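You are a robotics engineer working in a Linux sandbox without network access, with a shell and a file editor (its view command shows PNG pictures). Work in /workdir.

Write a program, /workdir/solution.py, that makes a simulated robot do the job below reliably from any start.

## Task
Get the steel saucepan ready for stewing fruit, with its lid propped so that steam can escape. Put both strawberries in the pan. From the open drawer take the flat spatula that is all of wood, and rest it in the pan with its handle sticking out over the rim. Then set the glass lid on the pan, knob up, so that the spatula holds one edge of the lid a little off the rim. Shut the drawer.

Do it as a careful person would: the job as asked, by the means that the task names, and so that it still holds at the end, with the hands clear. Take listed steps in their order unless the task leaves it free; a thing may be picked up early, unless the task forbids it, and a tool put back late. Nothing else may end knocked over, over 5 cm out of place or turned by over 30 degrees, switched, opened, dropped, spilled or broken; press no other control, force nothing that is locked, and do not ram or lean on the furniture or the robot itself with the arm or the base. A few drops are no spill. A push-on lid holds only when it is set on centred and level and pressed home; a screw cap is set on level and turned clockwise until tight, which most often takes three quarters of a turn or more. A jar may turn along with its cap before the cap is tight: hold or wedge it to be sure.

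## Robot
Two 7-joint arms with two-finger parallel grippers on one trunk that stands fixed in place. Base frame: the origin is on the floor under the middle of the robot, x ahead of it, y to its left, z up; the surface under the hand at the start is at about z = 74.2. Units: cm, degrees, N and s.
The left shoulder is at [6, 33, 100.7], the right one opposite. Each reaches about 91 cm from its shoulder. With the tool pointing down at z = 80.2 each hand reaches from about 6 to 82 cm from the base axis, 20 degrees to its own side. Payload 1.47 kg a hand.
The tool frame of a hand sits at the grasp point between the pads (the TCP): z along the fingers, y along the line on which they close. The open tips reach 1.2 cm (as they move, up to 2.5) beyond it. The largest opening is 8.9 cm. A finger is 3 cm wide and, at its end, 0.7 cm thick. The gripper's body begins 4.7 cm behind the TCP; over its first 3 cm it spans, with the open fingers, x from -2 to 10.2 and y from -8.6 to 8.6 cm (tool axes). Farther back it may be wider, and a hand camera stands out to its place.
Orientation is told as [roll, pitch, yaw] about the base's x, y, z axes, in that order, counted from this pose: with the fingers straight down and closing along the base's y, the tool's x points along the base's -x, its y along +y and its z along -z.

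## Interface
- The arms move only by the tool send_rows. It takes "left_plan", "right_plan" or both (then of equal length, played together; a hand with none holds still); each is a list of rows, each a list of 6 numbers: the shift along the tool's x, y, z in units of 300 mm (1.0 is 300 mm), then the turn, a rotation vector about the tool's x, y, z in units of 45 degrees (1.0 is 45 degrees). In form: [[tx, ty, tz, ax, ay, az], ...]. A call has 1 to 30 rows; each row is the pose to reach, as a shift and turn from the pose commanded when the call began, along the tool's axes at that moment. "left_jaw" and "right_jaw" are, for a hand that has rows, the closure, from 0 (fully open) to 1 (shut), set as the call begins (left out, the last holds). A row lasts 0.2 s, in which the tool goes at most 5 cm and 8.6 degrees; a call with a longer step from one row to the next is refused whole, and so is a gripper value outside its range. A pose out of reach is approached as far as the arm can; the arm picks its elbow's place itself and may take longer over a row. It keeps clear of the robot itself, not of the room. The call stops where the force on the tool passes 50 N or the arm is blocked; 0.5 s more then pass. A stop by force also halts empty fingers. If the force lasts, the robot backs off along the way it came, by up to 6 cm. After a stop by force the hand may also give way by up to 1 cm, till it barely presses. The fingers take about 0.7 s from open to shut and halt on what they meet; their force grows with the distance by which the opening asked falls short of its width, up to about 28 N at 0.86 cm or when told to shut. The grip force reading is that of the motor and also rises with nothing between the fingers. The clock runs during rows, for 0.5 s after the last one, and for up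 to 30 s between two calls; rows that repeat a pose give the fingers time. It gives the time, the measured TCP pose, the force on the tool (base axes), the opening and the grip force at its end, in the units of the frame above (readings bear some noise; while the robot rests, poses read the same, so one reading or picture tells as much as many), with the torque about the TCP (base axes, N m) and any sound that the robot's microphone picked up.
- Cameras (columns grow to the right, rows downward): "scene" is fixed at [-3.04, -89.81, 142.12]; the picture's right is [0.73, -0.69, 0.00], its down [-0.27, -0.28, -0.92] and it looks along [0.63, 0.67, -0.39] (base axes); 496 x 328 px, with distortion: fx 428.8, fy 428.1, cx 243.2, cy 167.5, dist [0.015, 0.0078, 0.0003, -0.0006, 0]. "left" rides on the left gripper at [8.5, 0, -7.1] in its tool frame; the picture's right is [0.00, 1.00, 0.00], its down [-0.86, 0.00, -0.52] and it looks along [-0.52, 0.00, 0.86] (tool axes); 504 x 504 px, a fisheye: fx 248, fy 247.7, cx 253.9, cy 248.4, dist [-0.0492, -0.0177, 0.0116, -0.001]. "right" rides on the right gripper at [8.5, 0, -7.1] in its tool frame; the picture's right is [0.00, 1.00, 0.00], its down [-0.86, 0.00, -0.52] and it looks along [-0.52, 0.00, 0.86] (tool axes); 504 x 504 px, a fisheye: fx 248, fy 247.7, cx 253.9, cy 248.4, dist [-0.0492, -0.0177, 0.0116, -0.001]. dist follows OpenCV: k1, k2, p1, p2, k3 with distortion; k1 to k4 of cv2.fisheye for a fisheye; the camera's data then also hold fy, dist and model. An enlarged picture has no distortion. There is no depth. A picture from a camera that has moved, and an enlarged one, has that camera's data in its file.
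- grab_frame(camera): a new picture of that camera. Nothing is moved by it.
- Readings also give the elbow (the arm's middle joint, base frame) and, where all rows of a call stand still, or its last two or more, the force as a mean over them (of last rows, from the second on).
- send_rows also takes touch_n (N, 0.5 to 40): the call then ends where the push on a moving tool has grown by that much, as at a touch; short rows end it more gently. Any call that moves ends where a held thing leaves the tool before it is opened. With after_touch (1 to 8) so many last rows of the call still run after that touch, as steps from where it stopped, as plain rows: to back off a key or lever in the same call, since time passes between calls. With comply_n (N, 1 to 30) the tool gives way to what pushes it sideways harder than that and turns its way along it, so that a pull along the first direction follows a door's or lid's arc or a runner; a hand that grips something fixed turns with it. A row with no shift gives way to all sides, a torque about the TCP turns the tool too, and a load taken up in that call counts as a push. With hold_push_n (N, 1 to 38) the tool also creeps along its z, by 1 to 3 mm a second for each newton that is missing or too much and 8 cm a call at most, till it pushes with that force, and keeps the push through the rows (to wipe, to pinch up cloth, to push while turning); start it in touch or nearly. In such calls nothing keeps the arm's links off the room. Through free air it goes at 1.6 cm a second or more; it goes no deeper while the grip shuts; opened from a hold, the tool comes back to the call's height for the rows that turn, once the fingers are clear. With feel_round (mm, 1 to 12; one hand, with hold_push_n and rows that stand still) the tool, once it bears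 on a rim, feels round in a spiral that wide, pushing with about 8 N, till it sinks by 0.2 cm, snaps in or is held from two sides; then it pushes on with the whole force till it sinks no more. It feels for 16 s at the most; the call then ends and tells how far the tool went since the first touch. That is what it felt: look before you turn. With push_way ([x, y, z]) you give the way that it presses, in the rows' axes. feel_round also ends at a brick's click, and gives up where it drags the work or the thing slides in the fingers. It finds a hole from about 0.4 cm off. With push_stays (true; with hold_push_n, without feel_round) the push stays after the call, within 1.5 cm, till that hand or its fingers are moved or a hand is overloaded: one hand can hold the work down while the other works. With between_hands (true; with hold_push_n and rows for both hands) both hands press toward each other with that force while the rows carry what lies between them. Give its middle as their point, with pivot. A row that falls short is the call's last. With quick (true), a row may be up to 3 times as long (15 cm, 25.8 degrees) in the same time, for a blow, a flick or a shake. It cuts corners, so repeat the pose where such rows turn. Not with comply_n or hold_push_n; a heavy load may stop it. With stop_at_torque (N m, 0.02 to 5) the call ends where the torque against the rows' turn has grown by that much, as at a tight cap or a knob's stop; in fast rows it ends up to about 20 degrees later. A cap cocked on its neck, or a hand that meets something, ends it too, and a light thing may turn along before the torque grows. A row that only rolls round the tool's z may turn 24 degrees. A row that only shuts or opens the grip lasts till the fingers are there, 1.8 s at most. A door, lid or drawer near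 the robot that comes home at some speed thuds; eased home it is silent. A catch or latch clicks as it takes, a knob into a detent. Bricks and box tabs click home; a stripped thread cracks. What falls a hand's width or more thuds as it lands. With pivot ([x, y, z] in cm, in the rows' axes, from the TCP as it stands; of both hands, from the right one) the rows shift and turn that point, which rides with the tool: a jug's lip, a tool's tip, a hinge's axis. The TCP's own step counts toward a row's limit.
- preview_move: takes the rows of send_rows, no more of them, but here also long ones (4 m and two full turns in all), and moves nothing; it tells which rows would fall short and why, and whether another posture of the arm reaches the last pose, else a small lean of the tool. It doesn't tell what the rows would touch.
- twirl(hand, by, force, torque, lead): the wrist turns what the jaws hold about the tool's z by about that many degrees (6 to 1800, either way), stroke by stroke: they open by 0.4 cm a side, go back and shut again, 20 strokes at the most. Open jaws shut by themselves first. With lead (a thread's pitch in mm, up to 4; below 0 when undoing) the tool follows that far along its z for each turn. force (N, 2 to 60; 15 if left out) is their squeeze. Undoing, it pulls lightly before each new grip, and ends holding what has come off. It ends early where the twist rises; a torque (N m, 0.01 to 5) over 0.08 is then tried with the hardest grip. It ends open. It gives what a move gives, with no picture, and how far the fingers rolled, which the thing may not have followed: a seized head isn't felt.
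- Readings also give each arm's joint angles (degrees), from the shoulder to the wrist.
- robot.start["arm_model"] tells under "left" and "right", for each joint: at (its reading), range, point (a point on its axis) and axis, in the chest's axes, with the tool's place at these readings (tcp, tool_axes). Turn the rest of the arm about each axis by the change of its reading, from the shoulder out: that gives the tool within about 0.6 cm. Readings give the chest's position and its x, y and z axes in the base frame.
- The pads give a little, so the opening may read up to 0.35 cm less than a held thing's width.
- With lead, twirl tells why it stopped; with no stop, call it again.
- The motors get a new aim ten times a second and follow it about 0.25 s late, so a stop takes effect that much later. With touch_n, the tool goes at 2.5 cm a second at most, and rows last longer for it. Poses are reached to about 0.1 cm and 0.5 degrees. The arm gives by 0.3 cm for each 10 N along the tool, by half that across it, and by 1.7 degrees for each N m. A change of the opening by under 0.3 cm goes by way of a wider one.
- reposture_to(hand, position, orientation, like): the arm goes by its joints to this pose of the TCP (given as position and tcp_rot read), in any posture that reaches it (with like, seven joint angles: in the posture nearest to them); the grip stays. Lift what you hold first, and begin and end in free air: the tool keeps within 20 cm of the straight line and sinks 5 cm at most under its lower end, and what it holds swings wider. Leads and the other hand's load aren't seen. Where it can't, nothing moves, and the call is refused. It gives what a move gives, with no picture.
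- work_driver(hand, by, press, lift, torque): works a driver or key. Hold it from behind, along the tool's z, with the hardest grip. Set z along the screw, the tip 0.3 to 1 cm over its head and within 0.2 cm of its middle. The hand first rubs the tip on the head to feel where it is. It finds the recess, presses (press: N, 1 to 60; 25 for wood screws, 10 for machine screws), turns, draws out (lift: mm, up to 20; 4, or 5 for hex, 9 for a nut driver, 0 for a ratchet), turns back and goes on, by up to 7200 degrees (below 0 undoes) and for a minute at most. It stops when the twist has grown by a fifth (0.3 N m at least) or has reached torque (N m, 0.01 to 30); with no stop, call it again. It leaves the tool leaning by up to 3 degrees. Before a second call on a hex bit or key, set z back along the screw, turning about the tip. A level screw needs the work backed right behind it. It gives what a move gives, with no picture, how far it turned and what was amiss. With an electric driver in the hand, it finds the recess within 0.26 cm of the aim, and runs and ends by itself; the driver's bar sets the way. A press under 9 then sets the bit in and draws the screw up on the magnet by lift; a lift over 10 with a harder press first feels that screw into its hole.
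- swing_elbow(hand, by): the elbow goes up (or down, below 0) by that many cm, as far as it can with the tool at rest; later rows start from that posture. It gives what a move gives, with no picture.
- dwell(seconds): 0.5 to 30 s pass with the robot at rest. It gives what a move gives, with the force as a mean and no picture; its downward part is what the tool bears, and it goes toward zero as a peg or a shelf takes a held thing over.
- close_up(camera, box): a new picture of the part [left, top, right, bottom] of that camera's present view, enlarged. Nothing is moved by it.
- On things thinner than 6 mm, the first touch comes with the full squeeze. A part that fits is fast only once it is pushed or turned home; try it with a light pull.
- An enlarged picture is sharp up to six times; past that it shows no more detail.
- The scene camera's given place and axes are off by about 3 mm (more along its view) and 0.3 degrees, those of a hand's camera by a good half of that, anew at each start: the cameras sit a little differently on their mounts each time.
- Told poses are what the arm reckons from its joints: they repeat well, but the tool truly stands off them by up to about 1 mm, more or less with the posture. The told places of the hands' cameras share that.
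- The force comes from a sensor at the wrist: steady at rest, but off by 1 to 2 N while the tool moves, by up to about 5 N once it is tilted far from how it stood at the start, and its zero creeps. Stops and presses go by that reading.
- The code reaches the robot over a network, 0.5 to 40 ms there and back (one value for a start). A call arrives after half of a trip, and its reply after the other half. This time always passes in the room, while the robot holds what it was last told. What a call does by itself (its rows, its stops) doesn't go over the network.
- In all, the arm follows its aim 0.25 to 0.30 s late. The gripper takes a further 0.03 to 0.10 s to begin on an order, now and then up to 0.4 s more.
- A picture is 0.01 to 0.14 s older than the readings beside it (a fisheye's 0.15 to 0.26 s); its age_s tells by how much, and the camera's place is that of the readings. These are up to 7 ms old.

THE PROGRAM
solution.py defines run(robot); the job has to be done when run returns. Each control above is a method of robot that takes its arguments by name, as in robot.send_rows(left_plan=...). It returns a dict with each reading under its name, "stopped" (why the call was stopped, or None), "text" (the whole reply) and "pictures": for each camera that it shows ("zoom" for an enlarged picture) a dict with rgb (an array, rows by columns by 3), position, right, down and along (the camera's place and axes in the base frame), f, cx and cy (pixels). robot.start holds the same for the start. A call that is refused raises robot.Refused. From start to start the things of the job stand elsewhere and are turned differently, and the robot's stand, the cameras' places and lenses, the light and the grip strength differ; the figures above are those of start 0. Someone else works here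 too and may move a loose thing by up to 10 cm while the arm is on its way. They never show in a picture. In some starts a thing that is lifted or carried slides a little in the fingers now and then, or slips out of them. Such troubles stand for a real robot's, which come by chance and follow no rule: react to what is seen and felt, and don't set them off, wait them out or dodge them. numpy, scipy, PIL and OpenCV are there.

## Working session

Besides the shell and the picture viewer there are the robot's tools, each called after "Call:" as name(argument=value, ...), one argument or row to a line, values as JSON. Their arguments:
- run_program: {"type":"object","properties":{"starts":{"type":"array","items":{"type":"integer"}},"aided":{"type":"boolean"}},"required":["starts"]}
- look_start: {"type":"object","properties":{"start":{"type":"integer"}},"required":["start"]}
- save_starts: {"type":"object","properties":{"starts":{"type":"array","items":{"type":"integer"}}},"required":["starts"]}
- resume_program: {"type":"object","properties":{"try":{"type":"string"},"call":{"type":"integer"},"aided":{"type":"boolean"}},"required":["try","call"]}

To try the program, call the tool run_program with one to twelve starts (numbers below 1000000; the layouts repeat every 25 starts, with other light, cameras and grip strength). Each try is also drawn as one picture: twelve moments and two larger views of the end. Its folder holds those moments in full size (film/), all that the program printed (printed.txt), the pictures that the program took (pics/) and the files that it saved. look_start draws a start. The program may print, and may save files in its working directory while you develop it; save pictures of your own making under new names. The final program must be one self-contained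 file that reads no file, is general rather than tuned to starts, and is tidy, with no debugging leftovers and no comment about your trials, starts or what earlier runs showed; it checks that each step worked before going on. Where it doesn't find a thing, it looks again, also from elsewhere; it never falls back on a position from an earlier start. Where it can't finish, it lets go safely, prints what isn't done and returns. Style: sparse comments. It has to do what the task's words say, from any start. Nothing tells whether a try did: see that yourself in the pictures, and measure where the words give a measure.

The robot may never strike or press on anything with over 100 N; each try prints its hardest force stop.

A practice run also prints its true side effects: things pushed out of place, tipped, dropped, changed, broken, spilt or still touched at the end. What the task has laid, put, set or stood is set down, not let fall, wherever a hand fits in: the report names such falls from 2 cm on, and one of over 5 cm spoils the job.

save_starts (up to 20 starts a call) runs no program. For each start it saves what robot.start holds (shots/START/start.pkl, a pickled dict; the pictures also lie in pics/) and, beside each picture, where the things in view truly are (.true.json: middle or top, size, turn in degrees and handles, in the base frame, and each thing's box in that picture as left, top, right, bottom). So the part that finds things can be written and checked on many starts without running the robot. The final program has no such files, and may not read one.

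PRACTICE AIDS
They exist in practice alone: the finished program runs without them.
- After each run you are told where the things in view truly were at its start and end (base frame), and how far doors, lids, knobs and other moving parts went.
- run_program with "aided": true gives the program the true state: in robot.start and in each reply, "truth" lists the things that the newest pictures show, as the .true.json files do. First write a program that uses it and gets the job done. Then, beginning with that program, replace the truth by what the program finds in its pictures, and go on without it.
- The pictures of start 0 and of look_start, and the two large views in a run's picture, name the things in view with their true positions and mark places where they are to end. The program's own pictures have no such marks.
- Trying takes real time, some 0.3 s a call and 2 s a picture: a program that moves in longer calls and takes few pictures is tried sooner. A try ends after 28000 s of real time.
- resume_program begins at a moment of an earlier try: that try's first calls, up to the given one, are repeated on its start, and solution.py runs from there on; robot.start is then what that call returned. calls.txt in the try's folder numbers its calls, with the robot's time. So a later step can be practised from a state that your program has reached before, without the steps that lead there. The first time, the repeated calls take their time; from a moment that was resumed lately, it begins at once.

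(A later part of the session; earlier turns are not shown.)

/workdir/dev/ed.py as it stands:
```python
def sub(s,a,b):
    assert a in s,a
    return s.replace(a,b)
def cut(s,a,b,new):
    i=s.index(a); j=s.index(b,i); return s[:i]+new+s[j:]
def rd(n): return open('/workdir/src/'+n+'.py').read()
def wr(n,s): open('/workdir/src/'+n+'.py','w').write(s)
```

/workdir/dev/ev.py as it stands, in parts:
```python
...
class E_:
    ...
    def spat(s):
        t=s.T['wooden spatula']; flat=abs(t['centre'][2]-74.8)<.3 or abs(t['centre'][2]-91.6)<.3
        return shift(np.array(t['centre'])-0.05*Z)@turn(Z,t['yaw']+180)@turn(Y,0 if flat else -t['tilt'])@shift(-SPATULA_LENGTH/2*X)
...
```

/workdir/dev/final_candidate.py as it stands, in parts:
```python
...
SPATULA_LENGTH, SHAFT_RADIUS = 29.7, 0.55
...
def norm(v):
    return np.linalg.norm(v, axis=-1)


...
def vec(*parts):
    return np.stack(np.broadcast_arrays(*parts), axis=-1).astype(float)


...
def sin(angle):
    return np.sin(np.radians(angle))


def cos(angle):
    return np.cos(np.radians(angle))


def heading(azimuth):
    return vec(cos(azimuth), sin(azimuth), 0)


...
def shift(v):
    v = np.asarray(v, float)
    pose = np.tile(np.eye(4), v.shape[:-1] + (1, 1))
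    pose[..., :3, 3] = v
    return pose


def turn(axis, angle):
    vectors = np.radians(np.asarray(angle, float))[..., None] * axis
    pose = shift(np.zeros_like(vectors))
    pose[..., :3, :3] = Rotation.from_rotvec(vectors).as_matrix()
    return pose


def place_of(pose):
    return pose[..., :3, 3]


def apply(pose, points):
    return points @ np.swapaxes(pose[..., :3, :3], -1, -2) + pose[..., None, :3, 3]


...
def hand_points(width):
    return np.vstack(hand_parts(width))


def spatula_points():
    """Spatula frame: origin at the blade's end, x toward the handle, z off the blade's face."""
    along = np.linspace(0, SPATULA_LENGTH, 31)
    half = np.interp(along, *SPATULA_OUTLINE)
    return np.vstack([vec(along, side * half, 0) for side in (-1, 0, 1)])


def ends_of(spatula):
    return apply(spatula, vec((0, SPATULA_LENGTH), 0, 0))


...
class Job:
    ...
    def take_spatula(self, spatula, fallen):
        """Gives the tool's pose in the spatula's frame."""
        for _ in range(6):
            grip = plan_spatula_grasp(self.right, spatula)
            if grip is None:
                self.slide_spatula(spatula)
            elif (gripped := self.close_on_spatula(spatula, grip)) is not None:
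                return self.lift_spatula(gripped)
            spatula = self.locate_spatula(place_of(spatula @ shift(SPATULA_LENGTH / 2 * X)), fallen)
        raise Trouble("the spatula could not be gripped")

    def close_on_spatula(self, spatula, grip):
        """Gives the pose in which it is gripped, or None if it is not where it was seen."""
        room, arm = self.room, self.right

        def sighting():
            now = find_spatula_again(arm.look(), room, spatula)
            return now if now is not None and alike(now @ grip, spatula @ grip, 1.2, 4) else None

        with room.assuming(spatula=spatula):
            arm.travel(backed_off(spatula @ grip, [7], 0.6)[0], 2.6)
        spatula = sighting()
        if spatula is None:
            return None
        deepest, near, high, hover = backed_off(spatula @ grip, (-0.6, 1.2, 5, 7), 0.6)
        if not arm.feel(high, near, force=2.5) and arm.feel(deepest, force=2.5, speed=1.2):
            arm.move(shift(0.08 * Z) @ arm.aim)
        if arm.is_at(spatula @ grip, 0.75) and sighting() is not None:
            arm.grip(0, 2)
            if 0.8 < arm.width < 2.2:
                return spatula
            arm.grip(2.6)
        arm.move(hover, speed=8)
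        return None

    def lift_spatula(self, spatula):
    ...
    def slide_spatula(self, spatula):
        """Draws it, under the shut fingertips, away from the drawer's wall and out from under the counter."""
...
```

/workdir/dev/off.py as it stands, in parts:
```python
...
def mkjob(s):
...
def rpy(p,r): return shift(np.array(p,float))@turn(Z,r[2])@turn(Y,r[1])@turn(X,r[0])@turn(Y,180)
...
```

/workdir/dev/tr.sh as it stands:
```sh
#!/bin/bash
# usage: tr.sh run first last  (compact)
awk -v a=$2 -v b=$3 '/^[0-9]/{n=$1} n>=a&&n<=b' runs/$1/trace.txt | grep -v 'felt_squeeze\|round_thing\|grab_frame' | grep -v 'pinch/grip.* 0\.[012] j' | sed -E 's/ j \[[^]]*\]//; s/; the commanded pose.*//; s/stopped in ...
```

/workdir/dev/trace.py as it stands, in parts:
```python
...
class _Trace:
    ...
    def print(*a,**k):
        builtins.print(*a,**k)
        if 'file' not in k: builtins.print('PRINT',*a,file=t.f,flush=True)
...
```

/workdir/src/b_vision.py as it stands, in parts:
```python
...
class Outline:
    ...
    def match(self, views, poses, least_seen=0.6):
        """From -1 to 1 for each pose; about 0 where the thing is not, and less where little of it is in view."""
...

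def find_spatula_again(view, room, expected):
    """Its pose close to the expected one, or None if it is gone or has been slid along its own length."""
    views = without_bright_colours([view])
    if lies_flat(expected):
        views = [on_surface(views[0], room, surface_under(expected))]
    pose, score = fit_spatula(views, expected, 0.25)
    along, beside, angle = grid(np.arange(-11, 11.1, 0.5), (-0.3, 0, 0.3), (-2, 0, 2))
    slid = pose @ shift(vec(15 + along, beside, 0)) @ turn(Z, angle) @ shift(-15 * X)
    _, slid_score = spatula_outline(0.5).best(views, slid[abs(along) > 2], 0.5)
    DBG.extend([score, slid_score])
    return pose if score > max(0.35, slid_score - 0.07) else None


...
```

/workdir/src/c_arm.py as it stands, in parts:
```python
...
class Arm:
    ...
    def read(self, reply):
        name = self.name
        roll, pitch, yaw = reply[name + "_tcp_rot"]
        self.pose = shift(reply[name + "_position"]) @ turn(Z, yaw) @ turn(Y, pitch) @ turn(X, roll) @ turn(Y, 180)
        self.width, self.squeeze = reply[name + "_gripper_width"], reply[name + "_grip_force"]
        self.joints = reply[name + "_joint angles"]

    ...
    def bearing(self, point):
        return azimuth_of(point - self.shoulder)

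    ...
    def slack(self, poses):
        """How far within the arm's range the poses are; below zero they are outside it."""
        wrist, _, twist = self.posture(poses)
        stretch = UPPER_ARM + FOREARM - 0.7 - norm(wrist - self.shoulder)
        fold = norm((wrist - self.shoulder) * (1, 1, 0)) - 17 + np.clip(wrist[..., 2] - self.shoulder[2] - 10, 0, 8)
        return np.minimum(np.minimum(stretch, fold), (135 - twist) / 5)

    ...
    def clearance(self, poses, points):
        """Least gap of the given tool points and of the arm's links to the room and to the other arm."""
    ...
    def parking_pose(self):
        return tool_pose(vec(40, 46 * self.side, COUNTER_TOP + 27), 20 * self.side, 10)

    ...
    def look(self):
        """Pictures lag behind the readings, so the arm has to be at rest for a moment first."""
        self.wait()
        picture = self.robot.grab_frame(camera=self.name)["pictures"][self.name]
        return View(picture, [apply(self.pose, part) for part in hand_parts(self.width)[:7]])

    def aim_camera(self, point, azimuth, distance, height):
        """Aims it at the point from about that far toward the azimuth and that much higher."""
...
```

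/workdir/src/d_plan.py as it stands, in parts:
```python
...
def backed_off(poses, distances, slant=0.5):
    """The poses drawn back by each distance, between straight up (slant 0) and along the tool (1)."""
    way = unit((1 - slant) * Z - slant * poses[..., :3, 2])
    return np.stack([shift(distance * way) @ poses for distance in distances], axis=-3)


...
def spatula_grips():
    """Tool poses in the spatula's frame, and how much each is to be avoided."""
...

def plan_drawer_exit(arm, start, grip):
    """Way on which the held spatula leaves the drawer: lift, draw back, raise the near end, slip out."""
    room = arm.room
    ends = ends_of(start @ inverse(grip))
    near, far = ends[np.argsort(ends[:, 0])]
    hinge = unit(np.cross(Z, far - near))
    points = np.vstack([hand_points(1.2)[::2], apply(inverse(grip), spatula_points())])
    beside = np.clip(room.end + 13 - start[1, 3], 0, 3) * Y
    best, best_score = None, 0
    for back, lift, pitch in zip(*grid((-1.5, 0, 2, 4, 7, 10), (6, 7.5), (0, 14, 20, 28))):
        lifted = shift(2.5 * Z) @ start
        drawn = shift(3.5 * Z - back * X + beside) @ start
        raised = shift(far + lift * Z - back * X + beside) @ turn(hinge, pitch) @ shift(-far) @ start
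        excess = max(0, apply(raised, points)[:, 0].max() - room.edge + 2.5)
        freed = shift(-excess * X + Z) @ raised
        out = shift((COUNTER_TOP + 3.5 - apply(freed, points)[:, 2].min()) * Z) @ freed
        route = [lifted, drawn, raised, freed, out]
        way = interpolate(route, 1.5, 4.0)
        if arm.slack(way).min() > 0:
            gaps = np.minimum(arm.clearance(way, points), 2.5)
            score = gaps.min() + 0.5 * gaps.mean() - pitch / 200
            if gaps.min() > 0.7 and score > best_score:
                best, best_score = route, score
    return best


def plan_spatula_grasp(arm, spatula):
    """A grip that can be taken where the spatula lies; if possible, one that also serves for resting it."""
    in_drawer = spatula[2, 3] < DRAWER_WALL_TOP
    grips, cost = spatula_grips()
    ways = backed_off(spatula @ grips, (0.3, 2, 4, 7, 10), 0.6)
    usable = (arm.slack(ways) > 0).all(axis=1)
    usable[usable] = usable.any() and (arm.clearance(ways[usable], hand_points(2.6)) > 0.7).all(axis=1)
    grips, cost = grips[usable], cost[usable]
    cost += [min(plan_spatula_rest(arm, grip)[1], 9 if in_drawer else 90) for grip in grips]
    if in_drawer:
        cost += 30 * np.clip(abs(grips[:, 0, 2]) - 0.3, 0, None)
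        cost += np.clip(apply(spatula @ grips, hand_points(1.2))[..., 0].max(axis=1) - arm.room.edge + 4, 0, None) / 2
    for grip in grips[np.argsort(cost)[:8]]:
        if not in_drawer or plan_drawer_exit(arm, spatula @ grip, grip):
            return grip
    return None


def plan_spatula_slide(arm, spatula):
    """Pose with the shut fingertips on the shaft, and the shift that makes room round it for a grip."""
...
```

```bash
cd /workdir; cat > dev/lidoff.py <<'EOF'
import re,glob,sys,numpy as np
for pat in sys.argv[1:]:
  for d in sorted(glob.glob('runs/'+pat)):
    try: L=open(d+'/trace.txt').read()
    except: continue
    def last(k):
        m=re.findall(r'TRUE '+k+r'[\d.]* \[([^]]*)\] (\S+) (\S+)',L)[-1]; return np.array(eval(m[0])),float(m[1]),m[2]
    def see(k):
        m=re.findall(r'SEE '+k+r' \[([^]]*)\](.*)',L)[-1]; return np.array(eval(m[0])),m[1]
    try:
        p,a,_=last('saucepan'); l,_,tilt=last('saucepan lid'); s,_,_=last('wooden spatula'); sp,_=see('pan'); sl,r=see('raised_lid')
    except Exception as e: continue
    c=p[:2]-8.33*np.array([np.cos(np.radians(a)),np.sin(np.radians(a))])
    u=s[:2]-c; u/=np.linalg.norm(u); R=np.array([u,[-u[1],u[0]]])
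    print(d[5:],'lid-pan',np.round(R@(l[:2]-c),1),l[2],tilt,'panerr',np.round(R@(sp[:2]-c),1),'seen lid-pan',np.round(R@(sl-sp)[:2],1),sl[2],re.findall('tilt\d+',r)[0])
EOF
python dev/lidoff.py '036*' '042*' '044*'; n=$(grep -n rest_spatula runs/044_start68/trace.txt | head -1 | cut -d: -f2 | cut -d' ' -f1); dev/tr.sh 044_start68 $n $((n+48)) 170
```

```text
036_start34 lid-pan [0.1 0.3] 103.5 7 panerr [0.  0.3] seen lid-pan [0.5 0.4] 100.6 tilt7
036_start35 lid-pan [-0.2  0. ] 103.4 6 panerr [ 0. -0.] seen lid-pan [0. 0.] 100.6 tilt7
036_start38 lid-pan [0.3 0.2] 103.5 7 panerr [0.3 0.1] seen lid-pan [0.5 0.2] 99.9 tilt11
036_start39 lid-pan [-0.3 -0.2] 103.3 5 panerr [-0.   0.1] seen lid-pan [ 0.1 -0.1] 100.4 tilt5
036_start40 lid-pan [-0. -0.] 103.5 7 panerr [-0.1  0.2] seen lid-pan [0.2 0.1] 100.5 tilt5
036_start41 lid-pan [-0.4 -0.1] 103.3 5 panerr [-0.1 -0.1] seen lid-pan [0.1 0.3] 100.7 tilt11
036_start42 lid-pan [0.2 0. ] 103.5 7 panerr [ 0.1 -0.1] seen lid-pan [0.5 0.2] 100.7 tilt6
036_start43 lid-pan [-0.1 -0.2] 103.4 6 panerr [ 0.1 -0.2] seen lid-pan [ 0.2 -0.2] 100.4 tilt6
036_start44 lid-pan [0. 0.] 103.5 6 panerr [ 0.  -0.1] seen lid-pan [0.4 0. ] 100.6 tilt6
036_start46 lid-pan [0.1 0.1] 103.5 6 panerr [-0.3  0.1] seen lid-pan [0.4 0. ] 100.9 tilt6
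036_start56 lid-pan [0.4 0. ] 103.4 9 panerr [ 0.5 -0. ] seen lid-pan [0.1 0.2] 100.7 tilt6
036_start58 lid-pan [-0.2 -0.4] 103.4 6 panerr [-0.2 -0.4] seen lid-pan [ 0.5 -0. ] 100.2 tilt9
042_start45 lid-pan [-0.1 -0.2] 103.4 6 panerr [-0.3 -0.1] seen lid-pan [ 0.3 -0.1] 100.6 tilt6
042_start47 lid-pan [-0.3 -0.2] 103.4 6 panerr [-0.4 -0. ] seen lid-pan [-0.  -0.1] 100.4 tilt5
042_start49 lid-pan [ 0. -0.] 103.5 6 panerr [-0.1 -0. ] seen lid-pan [ 0.3 -0.3] 100.1 tilt6
042_start50 lid-pan [-0.4 -0.2] 103.3 5 panerr [ 0.  -0.2] seen lid-pan [-0.1 -0.2] 100.3 tilt6
042_start51 lid-pan [0.1 0.4] 103.5 6 panerr [0.3 0.2] seen lid-pan [0.2 0.2] 100.4 tilt7
042_start52 lid-pan [-0.  -0.1] 103.4 6 panerr [ 0.1 -0.1] seen lid-pan [0. 0.] 100.2 tilt6
042_start53 lid-pan [-0.4  0. ] 103.3 5 panerr [-0.1  0.1] seen lid-pan [0.1 0.2] 100.8 tilt6
042_start54 lid-pan [0.1 0.1] 103.5 6 panerr [-0.1  0.1] seen lid-pan [ 0.  -0.1] 100.6 tilt6
042_start55 lid-pan [-0.2  0.3] 103.4 6 panerr [-0.3  0.2] seen lid-pan [-0.2  0.1] 101.0 tilt5
042_start57 lid-pan [-0.4 -0.1] 103.3 6 panerr [-0.3 -0.1] seen lid-pan [-0.  -0.1] 100.6 tilt5
042_start62 lid-pan [-0.1  0.1] 103.4 6 panerr [0.  0.2] seen lid-pan [ 0.2 -0.1] 100.2 tilt6
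042_start64 lid-pan [-0.4 -0.1] 103.3 5 panerr [0.1 0.1] seen lid-pan [-0.1 -0.2] 100.6 tilt5
044_start68 lid-pan [-0.1  0.1] 103.4 6 panerr [-0.1  0.1] seen lid-pan [0.1 0.1] 100.3 tilt6
044_start81 lid-pan [ 0.3 -0.1] 103.6 7 panerr [ 0.3 -0.1] seen lid-pan [ 0.7 -0.2] 100.1 tilt9
164 t220 aim_camera/T l [52.1,11.4,114.6] 30,59,144 F [-2.2,-2.2,-0.4] w 0.43 0.0
168 t223 look_for_spatula/T r [36.2,-11.7,101.0] 0,12,-179 w 2.56 0.0
  SEE flat_spatula [43.0,-13.4,74.8] az169 el0 tilt0 | 0.57
172 t232 slide_spatula/T r [41.4,-13.0,89.8] 0,-0,-89 w 0.53 0.1
173 t237 slide_spatula/feel r [41.4,-13.0,79.0] 0,-0,-89 w 0.53 0.1
174 t239 slide_spatula/feel r [41.4,-13.0,77.7] 0,-0,-89 w 0.4 0.3 STOP7 touch
175 t241 take_spatula/slide_spatula r [41.5,-11.6,77.7] 0,-0,-89 F [0.5,-3.5,6.7] w 0.36 0.0
  TRUE spat [43.1,-12.1,74.8] -11.0 0
176 t243 slide_spatula/move r [41.4,-11.6,89.5] 0,-0,-89 w 0.4 0.1
178 t247 look_for_spatula/T r [36.1,-13.3,100.7] -0,12,179 w 2.59 0.1
  SEE flat_spatula [43.0,-12.1,74.8] az169 el0 tilt0 | 0.57
182 t251 close_on_spatula/T r [35.3,-10.4,83.4] -0,-0,168 w 2.59 0.0
  SEE spatula_again [42.8,-12.2,74.8] az169 el0 tilt0 | 0.57 0.57
185 t255 close_on_spatula/feel r [35.1,-10.6,77.6] -0,-0,169 w 2.59 0.0
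186 t257 close_on_spatula/feel r [35.1,-10.6,76.6] -0,-0,169 w 2.59 0.0 STOP6 touch
187 t258 close_on_spatula/move r [35.1,-10.6,76.7] -0,-0,169 w 2.59 0.0
  SEE spatula_again None | 0.42 0.52
190 t261 close_on_spatula/move r [35.2,-10.7,83.7] 0,0,169 w 2.59 0.0
192 t262 look_for_spatula/T r [36.2,-12.1,101.0] -0,12,-179 w 2.59 0.1
  SEE flat_spatula [42.9,-12.0,74.8] az169 el0 tilt0 | 0.57
196 t271 slide_spatula/T r [41.3,-11.7,89.7] 0,0,-89 w 0.4 0.0
197 t276 slide_spatula/feel r [41.2,-11.6,79.0] 0,0,-89 w 0.4 0.1
198 t278 slide_spatula/feel r [41.2,-11.7,77.7] 0,0,-89 w 0.4 0.1 STOP7 touch
199 t280 take_spatula/slide_spatula r [41.3,-11.6,77.7] 0,-0,-89 F [-0.5,-1.7,4.7] w 0.4 0.2
200 t282 slide_spatula/move r [41.2,-11.6,89.6] 0,0,-89 w 0.4 0.0
202 t285 look_for_spatula/T r [36.3,-12.0,100.7] -0,11,179 w 2.59 0.1
  SEE flat_spatula [42.9,-12.0,74.8] az169 el0 tilt0 | 0.57
206 t294 slide_spatula/T r [41.2,-11.6,89.6] -0,0,-90 w 0.4 0.1
207 t299 slide_spatula/feel r [41.1,-11.6,78.8] -0,0,-90 w 0.4 0.2
208 t301 slide_spatula/feel r [41.2,-11.6,77.8] -0,0,-90 w 0.4 0.0 STOP6 touch
209 t302 take_spatula/slide_spatula r [41.2,-11.5,77.8] -0,0,-90 F [-1.1,-0.9,5.0] w 0.32 0.9
210 t304 slide_spatula/move r [41.1,-11.5,89.5] -0,0,-90 w 0.4 0.0
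212 t307 look_for_spatula/T r [36.3,-11.9,100.7] 0,12,179 w 2.59 0.1/workdir/dev/lidoff.py:15: SyntaxWarning: invalid escape sequence '\d'
  print(d[5:],'lid-pan',np.round(R@(l[:2]-c),1),l[2],tilt,'panerr',np.round(R@(sp[:2]-c),1),'seen lid-pan',np.round(R@(sl-sp)[:2],1),sl[2],re.findall('tilt\d+',r)[0])
```

```bash
cd /workdir; grep -E "SEE (counter_edge|drawer|pan |pan_handle|flat_lid)" runs/044_start68/trace.txt | head -5; dev/tr.sh 044_start68 212 330 150 | grep -E "SEE|PRINT|TRUE spat|lift_sp|take_spatula/slide"; grep -E "^164 " runs/044_start68/trace.txt; cat dev/again.py | head -30
```

```text
    SEE counter_edge 53.3 | 0.60
    SEE drawer (25.2 -24.8) | 0.40 0.45
    SEE flat_lid [74.3, -52.6, 91.0] az0 el0 tilt0 | 0.37 0.25 0.12 0.05 0.10 0.05
    SEE pan [62.3, -16.7, 91.0] | 0.42 0.33 0.31 0.05 0.23 0.07
    SEE pan_handle 63.0 | 0.51
  SEE flat_spatula [42.8,-12.0,74.8] az169 el0 tilt0 | 0.56
  TRUE spat [42.9,-12.0,74.8] -11.0 0
219 t324 take_spatula/slide_spatula r [41.2,-11.5,77.7] 0,-0,-89 F [0.1,-0.9,5.9] w 0.12 0.1
  SEE flat_spatula [42.8,-11.9,74.8] az169 el0 tilt0 | 0.57
229 t347 take_spatula/slide_spatula r [41.1,-11.6,77.7] 0,0,-90 F [0.4,-0.2,4.4] w 0.0 22.5
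  SEE flat_spatula [42.8,-11.9,74.8] az169 el0 tilt0 | 0.53
PRINT rest_spatula: the spatula could not be gripped
  SEE flat_spatula [42.9,-11.9,74.8] az169 el0 tilt0 | 0.57
247 t374 take_spatula/slide_spatula r [41.3,-11.6,77.7] 0,0,-90 F [-0.1,0.2,3.7] w 0.4 0.0
  SEE flat_spatula [42.8,-11.9,74.8] az169 el0 tilt0 | 0.57
257 t396 take_spatula/slide_spatula r [41.0,-11.5,77.7] -0,0,-90 F [-1.0,-0.9,5.7] w 0.32 0.1
  SEE flat_spatula [42.8,-12.0,74.8] az168 el0 tilt0 | 0.58
267 t419 take_spatula/slide_spatula r [41.2,-11.6,77.7] 0,-0,-90 F [-0.4,-0.4,4.2] w 0.4 0.2
  SEE flat_spatula [42.9,-11.9,74.8] az169 el0 tilt0 | 0.57
277 t441 take_spatula/slide_spatula r [41.3,-11.6,77.7] 0,0,-89 F [0.8,-0.1,3.1] w 0.36 0.0
  TRUE spat [43.1,-12.0,74.8] -11.0 0
  SEE flat_spatula [43.0,-11.9,74.8] az169 el0 tilt0 | 0.57
287 t463 take_spatula/slide_spatula r [41.2,-11.5,77.8] -0,-0,-90 F [0.1,-1.1,4.7] w 0.4 0.0
  SEE flat_spatula [43.0,-11.9,74.8] az169 el0 tilt0 | 0.56
297 t485 take_spatula/slide_spatula r [41.3,-11.6,77.7] -0,0,-90 F [0.1,-1.2,4.5] w 0.36 0.1
  TRUE spat [43.3,-11.9,74.8] -11.0 0
  SEE flat_spatula [43.1,-11.9,74.8] az169 el0 tilt0 | 0.56
PRINT rest_spatula: the spatula could not be gripped
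  SEE flat_spatula [43.1,-11.8,74.8] az169 el0 tilt0 | 0.56
  SEE spatula_again [43.1,-12.0,74.8] az169 el0 tilt0 | 0.59 0.56
  SEE spatula_again [42.9,-12.0,74.8] az169 el0 tilt0 | 0.49 0.51
319 t513 lift_spatula/move r [30.2,-10.9,104.1] -0,-20,169 w 1.24 27.5
  TRUE spat [36.8,-12.2,99.5] -10.0 20
  TRUE spat [54.1,-19.9,104.9] 20.0 7
  SEE ooks_the_same 1.0 | 0.93
  SEE grip [22.6,0.0,2.0] az-180 el0 tilt0 | 0.39 0.46
  TRUE spat [55.4,-19.4,102.8] 20.0 21
  TRUE spat [56.9,-18.9,99.5] 20.0 31
  TRUE spat [57.4,-18.5,99.0] 19.0 32
164 t220 rest_spatula/watch_pan/aim_camera/travel/move l [52.1, 11.4, 114.62] [30.4, 59.9, 144.1] F [-2.2, -2.2, -0.4] w 0.43 0.0 j [88, -47, -61, 131, 11, 27, -44]
exec(open('/workdir/dev/ev.py').read())
from multiprocessing import Pool
def f(r):
    o=[]
    L=log(r)
    for i,e in enumerate(L):
        if 'sighting' in e.who:
            sp=e.spat()
            if abs(sp[2,2])<0.999: continue
            sp[2,3]=surface_under(sp)+SHAFT_RADIUS
            row=[]
            for d in (0,5,-5):
                DBG.clear(); p=find_spatula_again(e.view,e.room,sp@shift(d*X)); row+=[*DBG,p is not None and alike(p,sp@shift(d*X),1.2,4)]
            o.append((r,e.n,round(e.pose[2,3]-sp[2,3]),*np.round(row,2)))
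    return o
R=sum(Pool(2).map(f,runs('02[56]*')),[])
print(len(R))
for hi in (1,0):
    S=[x for x in R if (x[2]>5)==hi]
    print('hover' if hi else 'low',len(S),'accepted true',sum(x[5] for x in S),'slid+',sum(x[8] for x in S),'slid-',sum(x[11] for x in S))
for x in []:
    if not x[5]: print(*x[:6])
for hi in (1,0):
    S=np.array([x[3:] for x in R if (x[2]>5)==hi],float)
    for k in (0,3,6): print(hi,k,'score',np.percentile(S[:,k],[0,10,50,90,100]),'slid-score',np.percentile(S[:,k+1]-S[:,k],[0,10,25,50,75,90,100]))
```

```bash
cd /workdir; cat dev/ev.py; cat dev/off.py | head -40
```

```text
import sys,pickle,glob,time,warnings; sys.path.insert(0,'/workdir/dev')
from common import tile,label,save
exec(''.join(open(f'/workdir/src/{f}.py').read() for f in ('a_geom','b_vision')))
np.set_printoptions(precision=2,suppress=True,linewidth=200)
def toolpose(st,n):
    r,p,y=st[n+'_tcp_rot']; return shift(st[n+'_position'])@turn(Z,y)@turn(Y,p)@turn(X,r)@turn(Y,180)
class E_:
    def __init__(s,e,T):
        s.e=e; s.n=e['n']; s.who=e['who'].split('_run_code/')[-1]; s.cam=e['cam']; s.T=T; s.pose=toolpose(e['state'],s.cam); s.width=e['state'][s.cam+'_gripper_width']
        s.room=r=Room()
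        if 'centre top drawer' in T:
            d=T['centre top drawer']; c=d['centre']; r.front=c[0]-20.5; r.end=c[1]-39.1; r.edge=c[0]+7.3-30+d['now']
        if 'saucepan' in T:
            p=T['saucepan']; r.pan_handle=p['yaw']; r.pan=vec(*p['centre'][:2],COUNTER_TOP)-8.3*heading(p['yaw'])
    @property
    def rgb(s): return cv2.imdecode(s.e['pic']['rgb'],1)
    @property
    def view(s):
        if not hasattr(s,'_v'): s._v=View(dict(s.e['pic'],rgb=s.rgb),[apply(s.pose,p) for p in hand_parts(s.width)[:7]])
        return s._v
    def spat(s):
        t=s.T['wooden spatula']; flat=abs(t['centre'][2]-74.8)<.3 or abs(t['centre'][2]-91.6)<.3
        return shift(np.array(t['centre'])-0.05*Z)@turn(Z,t['yaw']+180)@turn(Y,0 if flat else -t['tilt'])@shift(-SPATULA_LENGTH/2*X)
def log(run):
    L=pickle.load(open(f'/workdir/runs/{run}/log.pkl','rb')); key=lambda t:t['name']+(str(t['size'][1]) if t['name']=='strawberry' else '')
    T={}
    for e in L[::-1]:
        for t in e['truth'] or []: T[key(t)]=t
    out=[]
    for e in L:
        T=dict(T)
        for t in e['truth'] or []: T[key(t)]=t
        if e['cam'] in('left','right'): out.append(E_(e,T))
    return out
def runs(pat='*'): return [p.split('/')[-2] for p in sorted(glob.glob(f'/workdir/runs/{pat}/log.pkl'))]
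def draw(im,v,P,c=(0,255,0)):
    for u in v.project(P.reshape(-1,3)): cv2.circle(im,(int(u[0]+.5),int(u[1]+.5)),1,c,-1)
    return im
def ortho(v,c,z,h=12,res=0.08):
    a=np.arange(-h,h,res); P=vec(c[0]-a[:,None],c[1]-a[None],z)
    return np.uint8(np.clip(np.nan_to_num(np.exp(v.sample(P))-8),0,255))
exec(open('/workdir/dev/ev.py').read())
exec(''.join(open(f'/workdir/src/{f}.py').read() for f in ('c_arm','d_plan','e_job')))
from common import load
class FR:
    class Refused(Exception): pass
    def preview_move(s,**k): return {'text':''}
def mkjob(s):
    d,th=load(s); r=FR(); r.start=d; j=Job(r); room=j.room
    T={t['name']+(str(t['size'][1]) if t['name']=='strawberry' else ''):t for t in th}
    c=T['centre top drawer']['centre']; room.front=c[0]-20.7; room.end=c[1]-39.1; room.edge=c[0]+7.4
    p=T['saucepan']; room.pan_handle=p['yaw']; room.pan=vec(*p['centre'][:2],COUNTER_TOP)-8.3*heading(p['yaw'])
    room.lid=shift(vec(*T['saucepan lid']['centre'][:2],COUNTER_TOP)); j.T=T
    t=T['wooden spatula']; j.spat=shift(np.array(t['centre'])-0.05*Z)@turn(Z,t['yaw']+180)@shift(-SPATULA_LENGTH/2*X)
    for a in j.arms:
        a.aim=a.pose=a.parking_pose(); a.width=0.5
        def mv(*poses,a=a,**k): a.aim=a.pose=poses[-1]; a.last=poses
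        a.move=mv
    return j
def rpy(p,r): return shift(np.array(p,float))@turn(Z,r[2])@turn(Y,r[1])@turn(X,r[0])@turn(Y,180)
def why(arm,goal,n=8):
    points=arm.points(); ends=np.array([arm.aim,goal]); g=arm.clearance(ends,points); print('ends',g,arm.slack(ends))
    for route in list(arm.routes(goal))[::4][:n+6]:
        way=interpolate([arm.aim,*route],1.5,5.0); fe=norm(place_of(way)[:,None]-place_of(ends))
        least=np.minimum(1.2,(g-0.4+0.15*fe).min(axis=1)); d=arm.clearance(way,points)-least
        print(place_of(route[0]),place_of(route[-2]) if len(route)>1 else '','slack %.1f'%arm.slack(way).min(),'clear %.1f at %d/%d'%(d.min(),d.argmin(),len(d)))
```

```bash
cd /workdir; cat > /tmp/g.py <<'EOF'
exec(open('/workdir/dev/off.py').read())
j=mkjob(18); arm=j.right; room=j.room
print(room.edge,room.front,room.end,arm.shoulder)
j.left.aim=j.left.pose=rpy([52.1, 11.4, 114.62],[30.4, 59.9, 144.1])
sp=shift(vec(42.9,-12,74.75))@turn(Z,169)@shift(-SPATULA_LENGTH/2*X)
for parked in (0,1):
    if parked: j.left.aim=j.left.pose=j.left.parking_pose()
    grips,cost=spatula_grips()
    ways=backed_off(sp@grips,(0.3,2,4,7,10),0.6)
    sl=arm.slack(ways).min(1); cl=arm.clearance(ways,hand_points(2.6)).min(1)
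    for g,s,c in zip(grips,sl,cl):
        if s>-1 and c>0.3: print(parked,place_of(g),'lean %.0f face %.0f slack %.1f clear %.2f'%(np.degrees(np.arcsin(g[0,2])),g[0,0],s,c),plan_drawer_exit(arm,sp@g,g) is not None)
EOF
python /tmp/g.py
```

```text
53.1 25.000000000000004 -24.8 [  6.01 -33.01 100.7 ]
0 [11.34 -0.    2.41] lean -35 face -1 slack 9.0 clear 0.48 False
0 [12.91 -0.    2.4 ] lean -25 face -1 slack 10.6 clear 0.96 False
0 [13.12 -0.    2.42] lean -30 face -1 slack 9.2 clear 0.95 False
0 [13.34 -0.    2.41] lean -35 face -1 slack 7.9 clear 0.57 False
0 [14.71 -0.    2.22] lean -10 face -1 slack 14.1 clear 0.50 False
0 [14.58 -0.    2.3 ] lean -15 face -1 slack 12.5 clear 0.97 False
0 [14.69 -0.    2.36] lean -20 face -1 slack 10.9 clear 0.96 False
0 [14.91 -0.    2.4 ] lean -25 face -1 slack 9.4 clear 0.96 False
0 [15.12 -0.    2.42] lean -30 face -1 slack 8.1 clear 0.95 False
0 [15.34 -0.    2.41] lean -35 face -1 slack 7.0 clear 0.87 True
0 [15.  0.  2.] lean 0 face 1 slack -0.8 clear 0.97 False
0 [15.15  0.    2.12] lean 5 face 1 slack -0.9 clear 0.97 False
0 [15.29  0.    2.22] lean 10 face 1 slack -0.9 clear 0.97 False
0 [17. -0.  2.] lean 0 face -1 slack 16.2 clear 0.97 False
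0 [16.85 -0.    2.12] lean -5 face -1 slack 14.5 clear 0.97 False
0 [16.71 -0.    2.22] lean -10 face -1 slack 12.7 clear 0.97 False
0 [16.58 -0.    2.3 ] lean -15 face -1 slack 11.2 clear 0.97 False
0 [16.69 -0.    2.36] lean -20 face -1 slack 9.7 clear 0.96 False
0 [16.91 -0.    2.4 ] lean -25 face -1 slack 8.3 clear 0.96 True
0 [17.12 -0.    2.42] lean -30 face -1 slack 7.1 clear 0.95 True
0 [17.34 -0.    2.41] lean -35 face -1 slack 6.1 clear 0.60 True
0 [17.  0.  2.] lean 0 face 1 slack -0.5 clear 0.97 False
0 [17.15  0.    2.12] lean 5 face 1 slack -0.5 clear 0.97 False
0 [17.29  0.    2.22] lean 10 face 1 slack -0.5 clear 0.97 False
0 [17.42  0.    2.3 ] lean 15 face 1 slack -0.5 clear 0.97 False
0 [19. -0.  2.] lean 0 face -1 slack 14.8 clear 0.97 False
0 [18.85 -0.    2.12] lean -5 face -1 slack 13.1 clear 0.97 False
0 [18.71 -0.    2.22] lean -10 face -1 slack 11.4 clear 0.97 True
0 [18.58 -0.    2.3 ] lean -15 face -1 slack 10.0 clear 0.97 True
0 [18.69 -0.    2.36] lean -20 face -1 slack 8.6 clear 0.96 True
0 [18.91 -0.    2.4 ] lean -25 face -1 slack 7.3 clear 0.96 True
0 [19.15  0.    2.12] lean 5 face 1 slack -0.1 clear 0.97 False
0 [19.29  0.    2.22] lean 10 face 1 slack -0.1 clear 0.97 False
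0 [19.42  0.    2.3 ] lean 15 face 1 slack -0.1 clear 0.97 False
0 [19.31  0.    2.36] lean 20 face 1 slack -0.1 clear 0.96 False
0 [21. -0.  2.] lean 0 face -1 slack 13.4 clear 0.97 True
0 [20.85 -0.    2.12] lean -5 face -1 slack 11.8 clear 0.97 True
0 [20.71 -0.    2.22] lean -10 face -1 slack 10.2 clear 0.97 True
0 [20.58 -0.    2.3 ] lean -15 face -1 slack 8.8 clear 0.97 True
0 [20.69 -0.    2.36] lean -20 face -1 slack 7.5 clear 0.36 True
0 [21.42  0.    2.3 ] lean 15 face 1 slack 0.3 clear 0.39 True
0 [21.31  0.    2.36] lean 20 face 1 slack 0.3 clear 0.96 True
0 [21.09  0.    2.4 ] lean 25 face 1 slack 0.4 clear 0.96 False
0 [22.5 -0.   2. ] lean 0 face -1 slack 12.4 clear 0.97 True
0 [22.35 -0.    2.12] lean -5 face -1 slack 10.9 clear 0.97 True
0 [22.21 -0.    2.22] lean -10 face -1 slack 9.3 clear 0.75 True
0 [22.81  0.    2.36] lean 20 face 1 slack 0.6 clear 0.87 True
0 [22.59  0.    2.4 ] lean 25 face 1 slack 0.7 clear 0.96 False
0 [24. -0.  2.] lean 0 face -1 slack 11.4 clear 0.80 True
0 [24.09  0.    2.4 ] lean 25 face 1 slack 1.0 clear 0.96 True
0 [23.88  0.    2.42] lean 30 face 1 slack 1.1 clear 0.95 False
0 [25.59  0.    2.4 ] lean 25 face 1 slack 1.4 clear 0.81 True
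0 [25.38  0.    2.42] lean 30 face 1 slack 1.4 clear 0.95 True
0 [25.16  0.    2.41] lean 35 face 1 slack 1.6 clear 0.35 False
1 [11.34 -0.    2.41] lean -35 face -1 slack 9.0 clear 0.48 False
1 [12.91 -0.    2.4 ] lean -25 face -1 slack 10.6 clear 0.96 False
1 [13.12 -0.    2.42] lean -30 face -1 slack 9.2 clear 0.95 False
1 [13.34 -0.    2.41] lean -35 face -1 slack 7.9 clear 0.57 False
1 [14.71 -0.    2.22] lean -10 face -1 slack 14.1 clear 0.50 False
1 [14.58 -0.    2.3 ] lean -15 face -1 slack 12.5 clear 0.97 False
1 [14.69 -0.    2.36] lean -20 face -1 slack 10.9 clear 0.96 False
1 [14.91 -0.    2.4 ] lean -25 face -1 slack 9.4 clear 0.96 False
1 [15.12 -0.    2.42] lean -30 face -1 slack 8.1 clear 0.95 False
1 [15.34 -0.    2.41] lean -35 face -1 slack 7.0 clear 0.87 True
1 [15.  0.  2.] lean 0 face 1 slack -0.8 clear 0.97 False
1 [15.15  0.    2.12] lean 5 face 1 slack -0.9 clear 0.97 False
1 [15.29  0.    2.22] lean 10 face 1 slack -0.9 clear 0.97 False
1 [17. -0.  2.] lean 0 face -1 slack 16.2 clear 0.97 False
1 [16.85 -0.    2.12] lean -5 face -1 slack 14.5 clear 0.97 False
1 [16.71 -0.    2.22] lean -10 face -1 slack 12.7 clear 0.97 False
1 [16.58 -0.    2.3 ] lean -15 face -1 slack 11.2 clear 0.97 False
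1 [16.69 -0.    2.36] lean -20 face -1 slack 9.7 clear 0.96 False
1 [16.91 -0.    2.4 ] lean -25 face -1 slack 8.3 clear 0.96 True
1 [17.12 -0.    2.42] lean -30 face -1 slack 7.1 clear 0.95 True
1 [17.34 -0.    2.41] lean -35 face -1 slack 6.1 clear 0.60 True
1 [17.  0.  2.] lean 0 face 1 slack -0.5 clear 0.97 False
1 [17.15  0.    2.12] lean 5 face 1 slack -0.5 clear 0.97 False
1 [17.29  0.    2.22] lean 10 face 1 slack -0.5 clear 0.97 False
1 [17.42  0.    2.3 ] lean 15 face 1 slack -0.5 clear 0.97 False
1 [19. -0.  2.] lean 0 face -1 slack 14.8 clear 0.97 False
1 [18.85 -0.    2.12] lean -5 face -1 slack 13.1 clear 0.97 False
1 [18.71 -0.    2.22] lean -10 face -1 slack 11.4 clear 0.97 True
1 [18.58 -0.    2.3 ] lean -15 face -1 slack 10.0 clear 0.97 True
1 [18.69 -0.    2.36] lean -20 face -1 slack 8.6 clear 0.96 True
1 [18.91 -0.    2.4 ] lean -25 face -1 slack 7.3 clear 0.96 True
1 [19.15  0.    2.12] lean 5 face 1 slack -0.1 clear 0.97 False
1 [19.29  0.    2.22] lean 10 face 1 slack -0.1 clear 0.97 False
1 [19.42  0.    2.3 ] lean 15 face 1 slack -0.1 clear 0.97 False
1 [19.31  0.    2.36] lean 20 face 1 slack -0.1 clear 0.96 False
1 [21. -0.  2.] lean 0 face -1 slack 13.4 clear 0.97 True
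1 [20.85 -0.    2.12] lean -5 face -1 slack 11.8 clear 0.97 True
1 [20.71 -0.    2.22] lean -10 face -1 slack 10.2 clear 0.97 True
1 [20.58 -0.    2.3 ] lean -15 face -1 slack 8.8 clear 0.97 True
1 [20.69 -0.    2.36] lean -20 face -1 slack 7.5 clear 0.36 True
1 [21.42  0.    2.3 ] lean 15 face 1 slack 0.3 clear 0.39 True
1 [21.31  0.    2.36] lean 20 face 1 slack 0.3 clear 0.96 True
1 [21.09  0.    2.4 ] lean 25 face 1 slack 0.4 clear 0.96 False
1 [22.5 -0.   2. ] lean 0 face -1 slack 12.4 clear 0.97 True
1 [22.35 -0.    2.12] lean -5 face -1 slack 10.9 clear 0.97 True
1 [22.21 -0.    2.22] lean -10 face -1 slack 9.3 clear 0.75 True
1 [22.81  0.    2.36] lean 20 face 1 slack 0.6 clear 0.87 True
1 [22.59  0.    2.4 ] lean 25 face 1 slack 0.7 clear 0.96 False
1 [24. -0.  2.] lean 0 face -1 slack 11.4 clear 0.80 True
1 [24.09  0.    2.4 ] lean 25 face 1 slack 1.0 clear 0.96 True
1 [23.88  0.    2.42] lean 30 face 1 slack 1.1 clear 0.95 False
1 [25.59  0.    2.4 ] lean 25 face 1 slack 1.4 clear 0.81 True
1 [25.38  0.    2.42] lean 30 face 1 slack 1.4 clear 0.95 True
1 [25.16  0.    2.41] lean 35 face 1 slack 1.6 clear 0.35 False
```

```bash
cd /workdir; cat > /tmp/e.py <<'EOF'
exec(open('/workdir/dev/ed.py').read())
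s=rd('d_plan')
s=sub(s,'def plan_drawer_exit(arm, start, grip):','def plan_drawer_exit(arm, start, grip, spare=0.0):')
s=sub(s,'''        if arm.slack(way).min() > 0:
            gaps''','''        if arm.slack(way).min() > spare - 0.3:
            gaps''')
s=sub(s,'if gaps.min() > 0.7 and score > best_score:','if gaps.min() > 0.4 + spare and score > best_score:')
s=sub(s,'''    for grip in grips[np.argsort(cost)[:8]]:
        if not in_drawer or plan_drawer_exit(arm, spatula @ grip, grip):''','''    for grip in grips[np.argsort(cost)]:
        if not in_drawer or plan_drawer_exit(arm, spatula @ grip, grip, spare=0.45):''')
wr('d_plan',s)
s=rd('b_vision')
s=sub(s,'def find_spatula_again(view, room, expected):','def find_spatula_again(view, room, expected, leeway):')
s=sub(s,'score > max(0.35, slid_score - 0.07)','score > max(0.42, slid_score) - leeway')
wr('b_vision',s)
s=rd('e_job')
s=sub(s,'''        for _ in range(6):
            grip = plan_spatula_grasp(self.right, spatula)
            if grip is None:
                self.slide_spatula(spatula)
            elif (gripped := self.close_on_spatula(spatula, grip)) is not None:
                return self.lift_spatula(gripped)
''','''        leeway = 0.07
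        for _ in range(6):
            grip = plan_spatula_grasp(self.right, spatula)
            if grip is None:
                self.slide_spatula(spatula)
            elif (gripped := self.close_on_spatula(spatula, grip, leeway)) is not None:
                return self.lift_spatula(gripped)
            else:
                leeway += 0.04
''')
s=sub(s,'def close_on_spatula(self, spatula, grip):','def close_on_spatula(self, spatula, grip, leeway):')
s=sub(s,'find_spatula_again(arm.look(), room, spatula)','find_spatula_again(arm.look(), room, spatula, leeway)')
wr('e_job',s)
EOF
python /tmp/e.py; cat > dev/stuck.py <<'EOF'
exec(open('/workdir/dev/off.py').read())
from multiprocessing import Pool
def f(s):
    rng=np.random.default_rng(s); j=mkjob(s); arm=j.right; room=j.room; out=[]
    j.left.aim_camera(room.pan + 9 * Z, arm.bearing(room.pan) + 90, 33, 25)
    mid=j.spat@shift(SPATULA_LENGTH/2*X); n=0
    while n<int(sys.argv[1]):
        sp=shift(rng.uniform(0,10)*heading(rng.uniform(0,360)))@mid@turn(Z,rng.normal(0,8))@shift(-SPATULA_LENGTH/2*X)
        P=apply(sp,spatula_points())
        if P[:,0].min()<room.front+3.3 or P[:,1].min()<room.end+4.2 or P[:,1].max()>room.end+21: continue
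        n+=1; sp0=sp; res='stuck'; t=time.time()
        for k in range(5):
            if plan_spatula_grasp(arm,sp) is not None: res='ok'; break
            r=plan_spatula_slide(arm,sp)
            if r is None: res='noslide'; break
            sp=shift(r[1])@sp
        E=lambda sp:np.round(ends_of(sp)[:,:2]-(room.front,room.end),1).tolist()
        out.append((s,res,k,round(time.time()-t,1),round(room.edge),round(room.end),E(sp0),E(sp)))
    return out
R=sum(Pool(2).map(f,range(25),1),[])
print(len(R),np.unique([r[2] for r in R if r[1]=='ok'],return_counts=True),max(r[3] for r in R))
for r in R:
    if r[1]!='ok': print(*r)
EOF
OMP_NUM_THREADS=1 timeout 560 python dev/stuck.py 8
```

```text
200 (array([0, 1]), array([118,  77])) 4.1
12 noslide 0 0.5 63 -25 [[50.7, 11.1], [21.2, 8.0]] [[50.7, 11.1], [21.2, 8.0]]
12 noslide 0 0.4 63 -25 [[53.5, 14.6], [23.8, 15.1]] [[53.5, 14.6], [23.8, 15.1]]
12 noslide 0 0.4 63 -25 [[57.0, 11.6], [27.4, 9.5]] [[57.0, 11.6], [27.4, 9.5]]
15 noslide 0 0.5 53 -30 [[13.0, 7.4], [42.6, 9.4]] [[13.0, 7.4], [42.6, 9.4]]
23 noslide 0 0.4 63 -45 [[18.1, 11.9], [47.8, 10.0]] [[18.1, 11.9], [47.8, 10.0]]
```

```bash
cd /workdir; cat > dev/moved.py <<'EOF'
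import re,glob,numpy as np
seen=set(); N=set()
for f in sorted(glob.glob('runs/*/trace.txt')):
    s=int(f.split('start')[1].split('/')[0]); last={}; line=''
    if 'survey' not in open(f).read(): continue
    N.add(s)
    for l in open(f):
        m=re.match(r'\s+TRUE (.*) \[([^]]*)\] (\S+) (\S+)',l)
        if not m:
            if l[0].isdigit(): line=l
            continue
        k=m[1]; c=np.array(eval(m[2]))
        if k in last and last[k] is not None and 'drawer' not in k:
            d=c-last[k][0]
            if abs(d[2])>0.3: last[k]=None; continue
            if np.hypot(*d[:2])>1.5 and 'slide' not in line and (s,k) not in seen:
                seen.add((s,k)); print(s,s%25,k,np.round(d,1),last[k][1],m[3],' '.join(line.split()[:3])[-50:])
        if k not in last or last[k] is not None: last[k]=(c,m[3])
print(len(N))
EOF
python dev/moved.py
```

```text
15 15 wooden spatula5.7 [0.2 4.2 0. ] -174.0 -177.0 96 t116 spatula
16 16 wooden spatula5.7 [-6.7  2.9  0. ] -5.0 -4.0 100 t131 spatula
21 21 wooden spatula5.7 [ 5.6 -1.6  0. ] 4.0 3.0 168 t195 spatula/move
9 9 saucepan lid18.0 [-2.6  4.3  0. ] 151.0 152.0 145 t210 rest_spatula/take_spatula/feel
18 18 wooden spatula5.7 [ 4.7 -1.8  0. ] -11.0 -10.0 43 rest_spatula/take_spatula/close_on_spatula/feel
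20 20 wooden spatula5.7 [ 6.5 -5.6  0. ] 0.0 0.0 44 rest_spatula/take_spatula/close_on_spatula/feel
10 10 wooden spatula5.7 [-4.9  0.5  0. ] 0.0 -1.0 7 t145 rest_spatula/take_spatula/lift_spatula/move
24 24 wooden spatula5.7 [ 6.  -2.3  0. ] 4.0 3.0 52 rest_spatula/take_spatula/close_on_spatula/feel
28 3 wooden spatula5.7 [ 8.9 -2.1  0. ] 0.0 1.0 36 rest_spatula/take_spatula/close_on_spatula/feel
31 6 wooden spatula5.7 [6.3 1.7 0. ] 0.0 1.0 17 rest_spatula/take_spatula/close_on_spatula/feel
39 14 wooden spatula5.7 [ 5.  -5.1  0. ] -179.0 -175.0 03 rest_spatula/take_spatula/close_on_spatula/feel
43 18 saucepan lid18.0 [-7.9  2.2  0. ] -145.0 -143.0 171 t230 prop_lid/take_lid/feel
81 6 wooden spatula5.7 [-2.3  0.2  0. ] 0.0 0.0 0 t298 rest_spatula/take_spatula/lift_spatula/move
63
```

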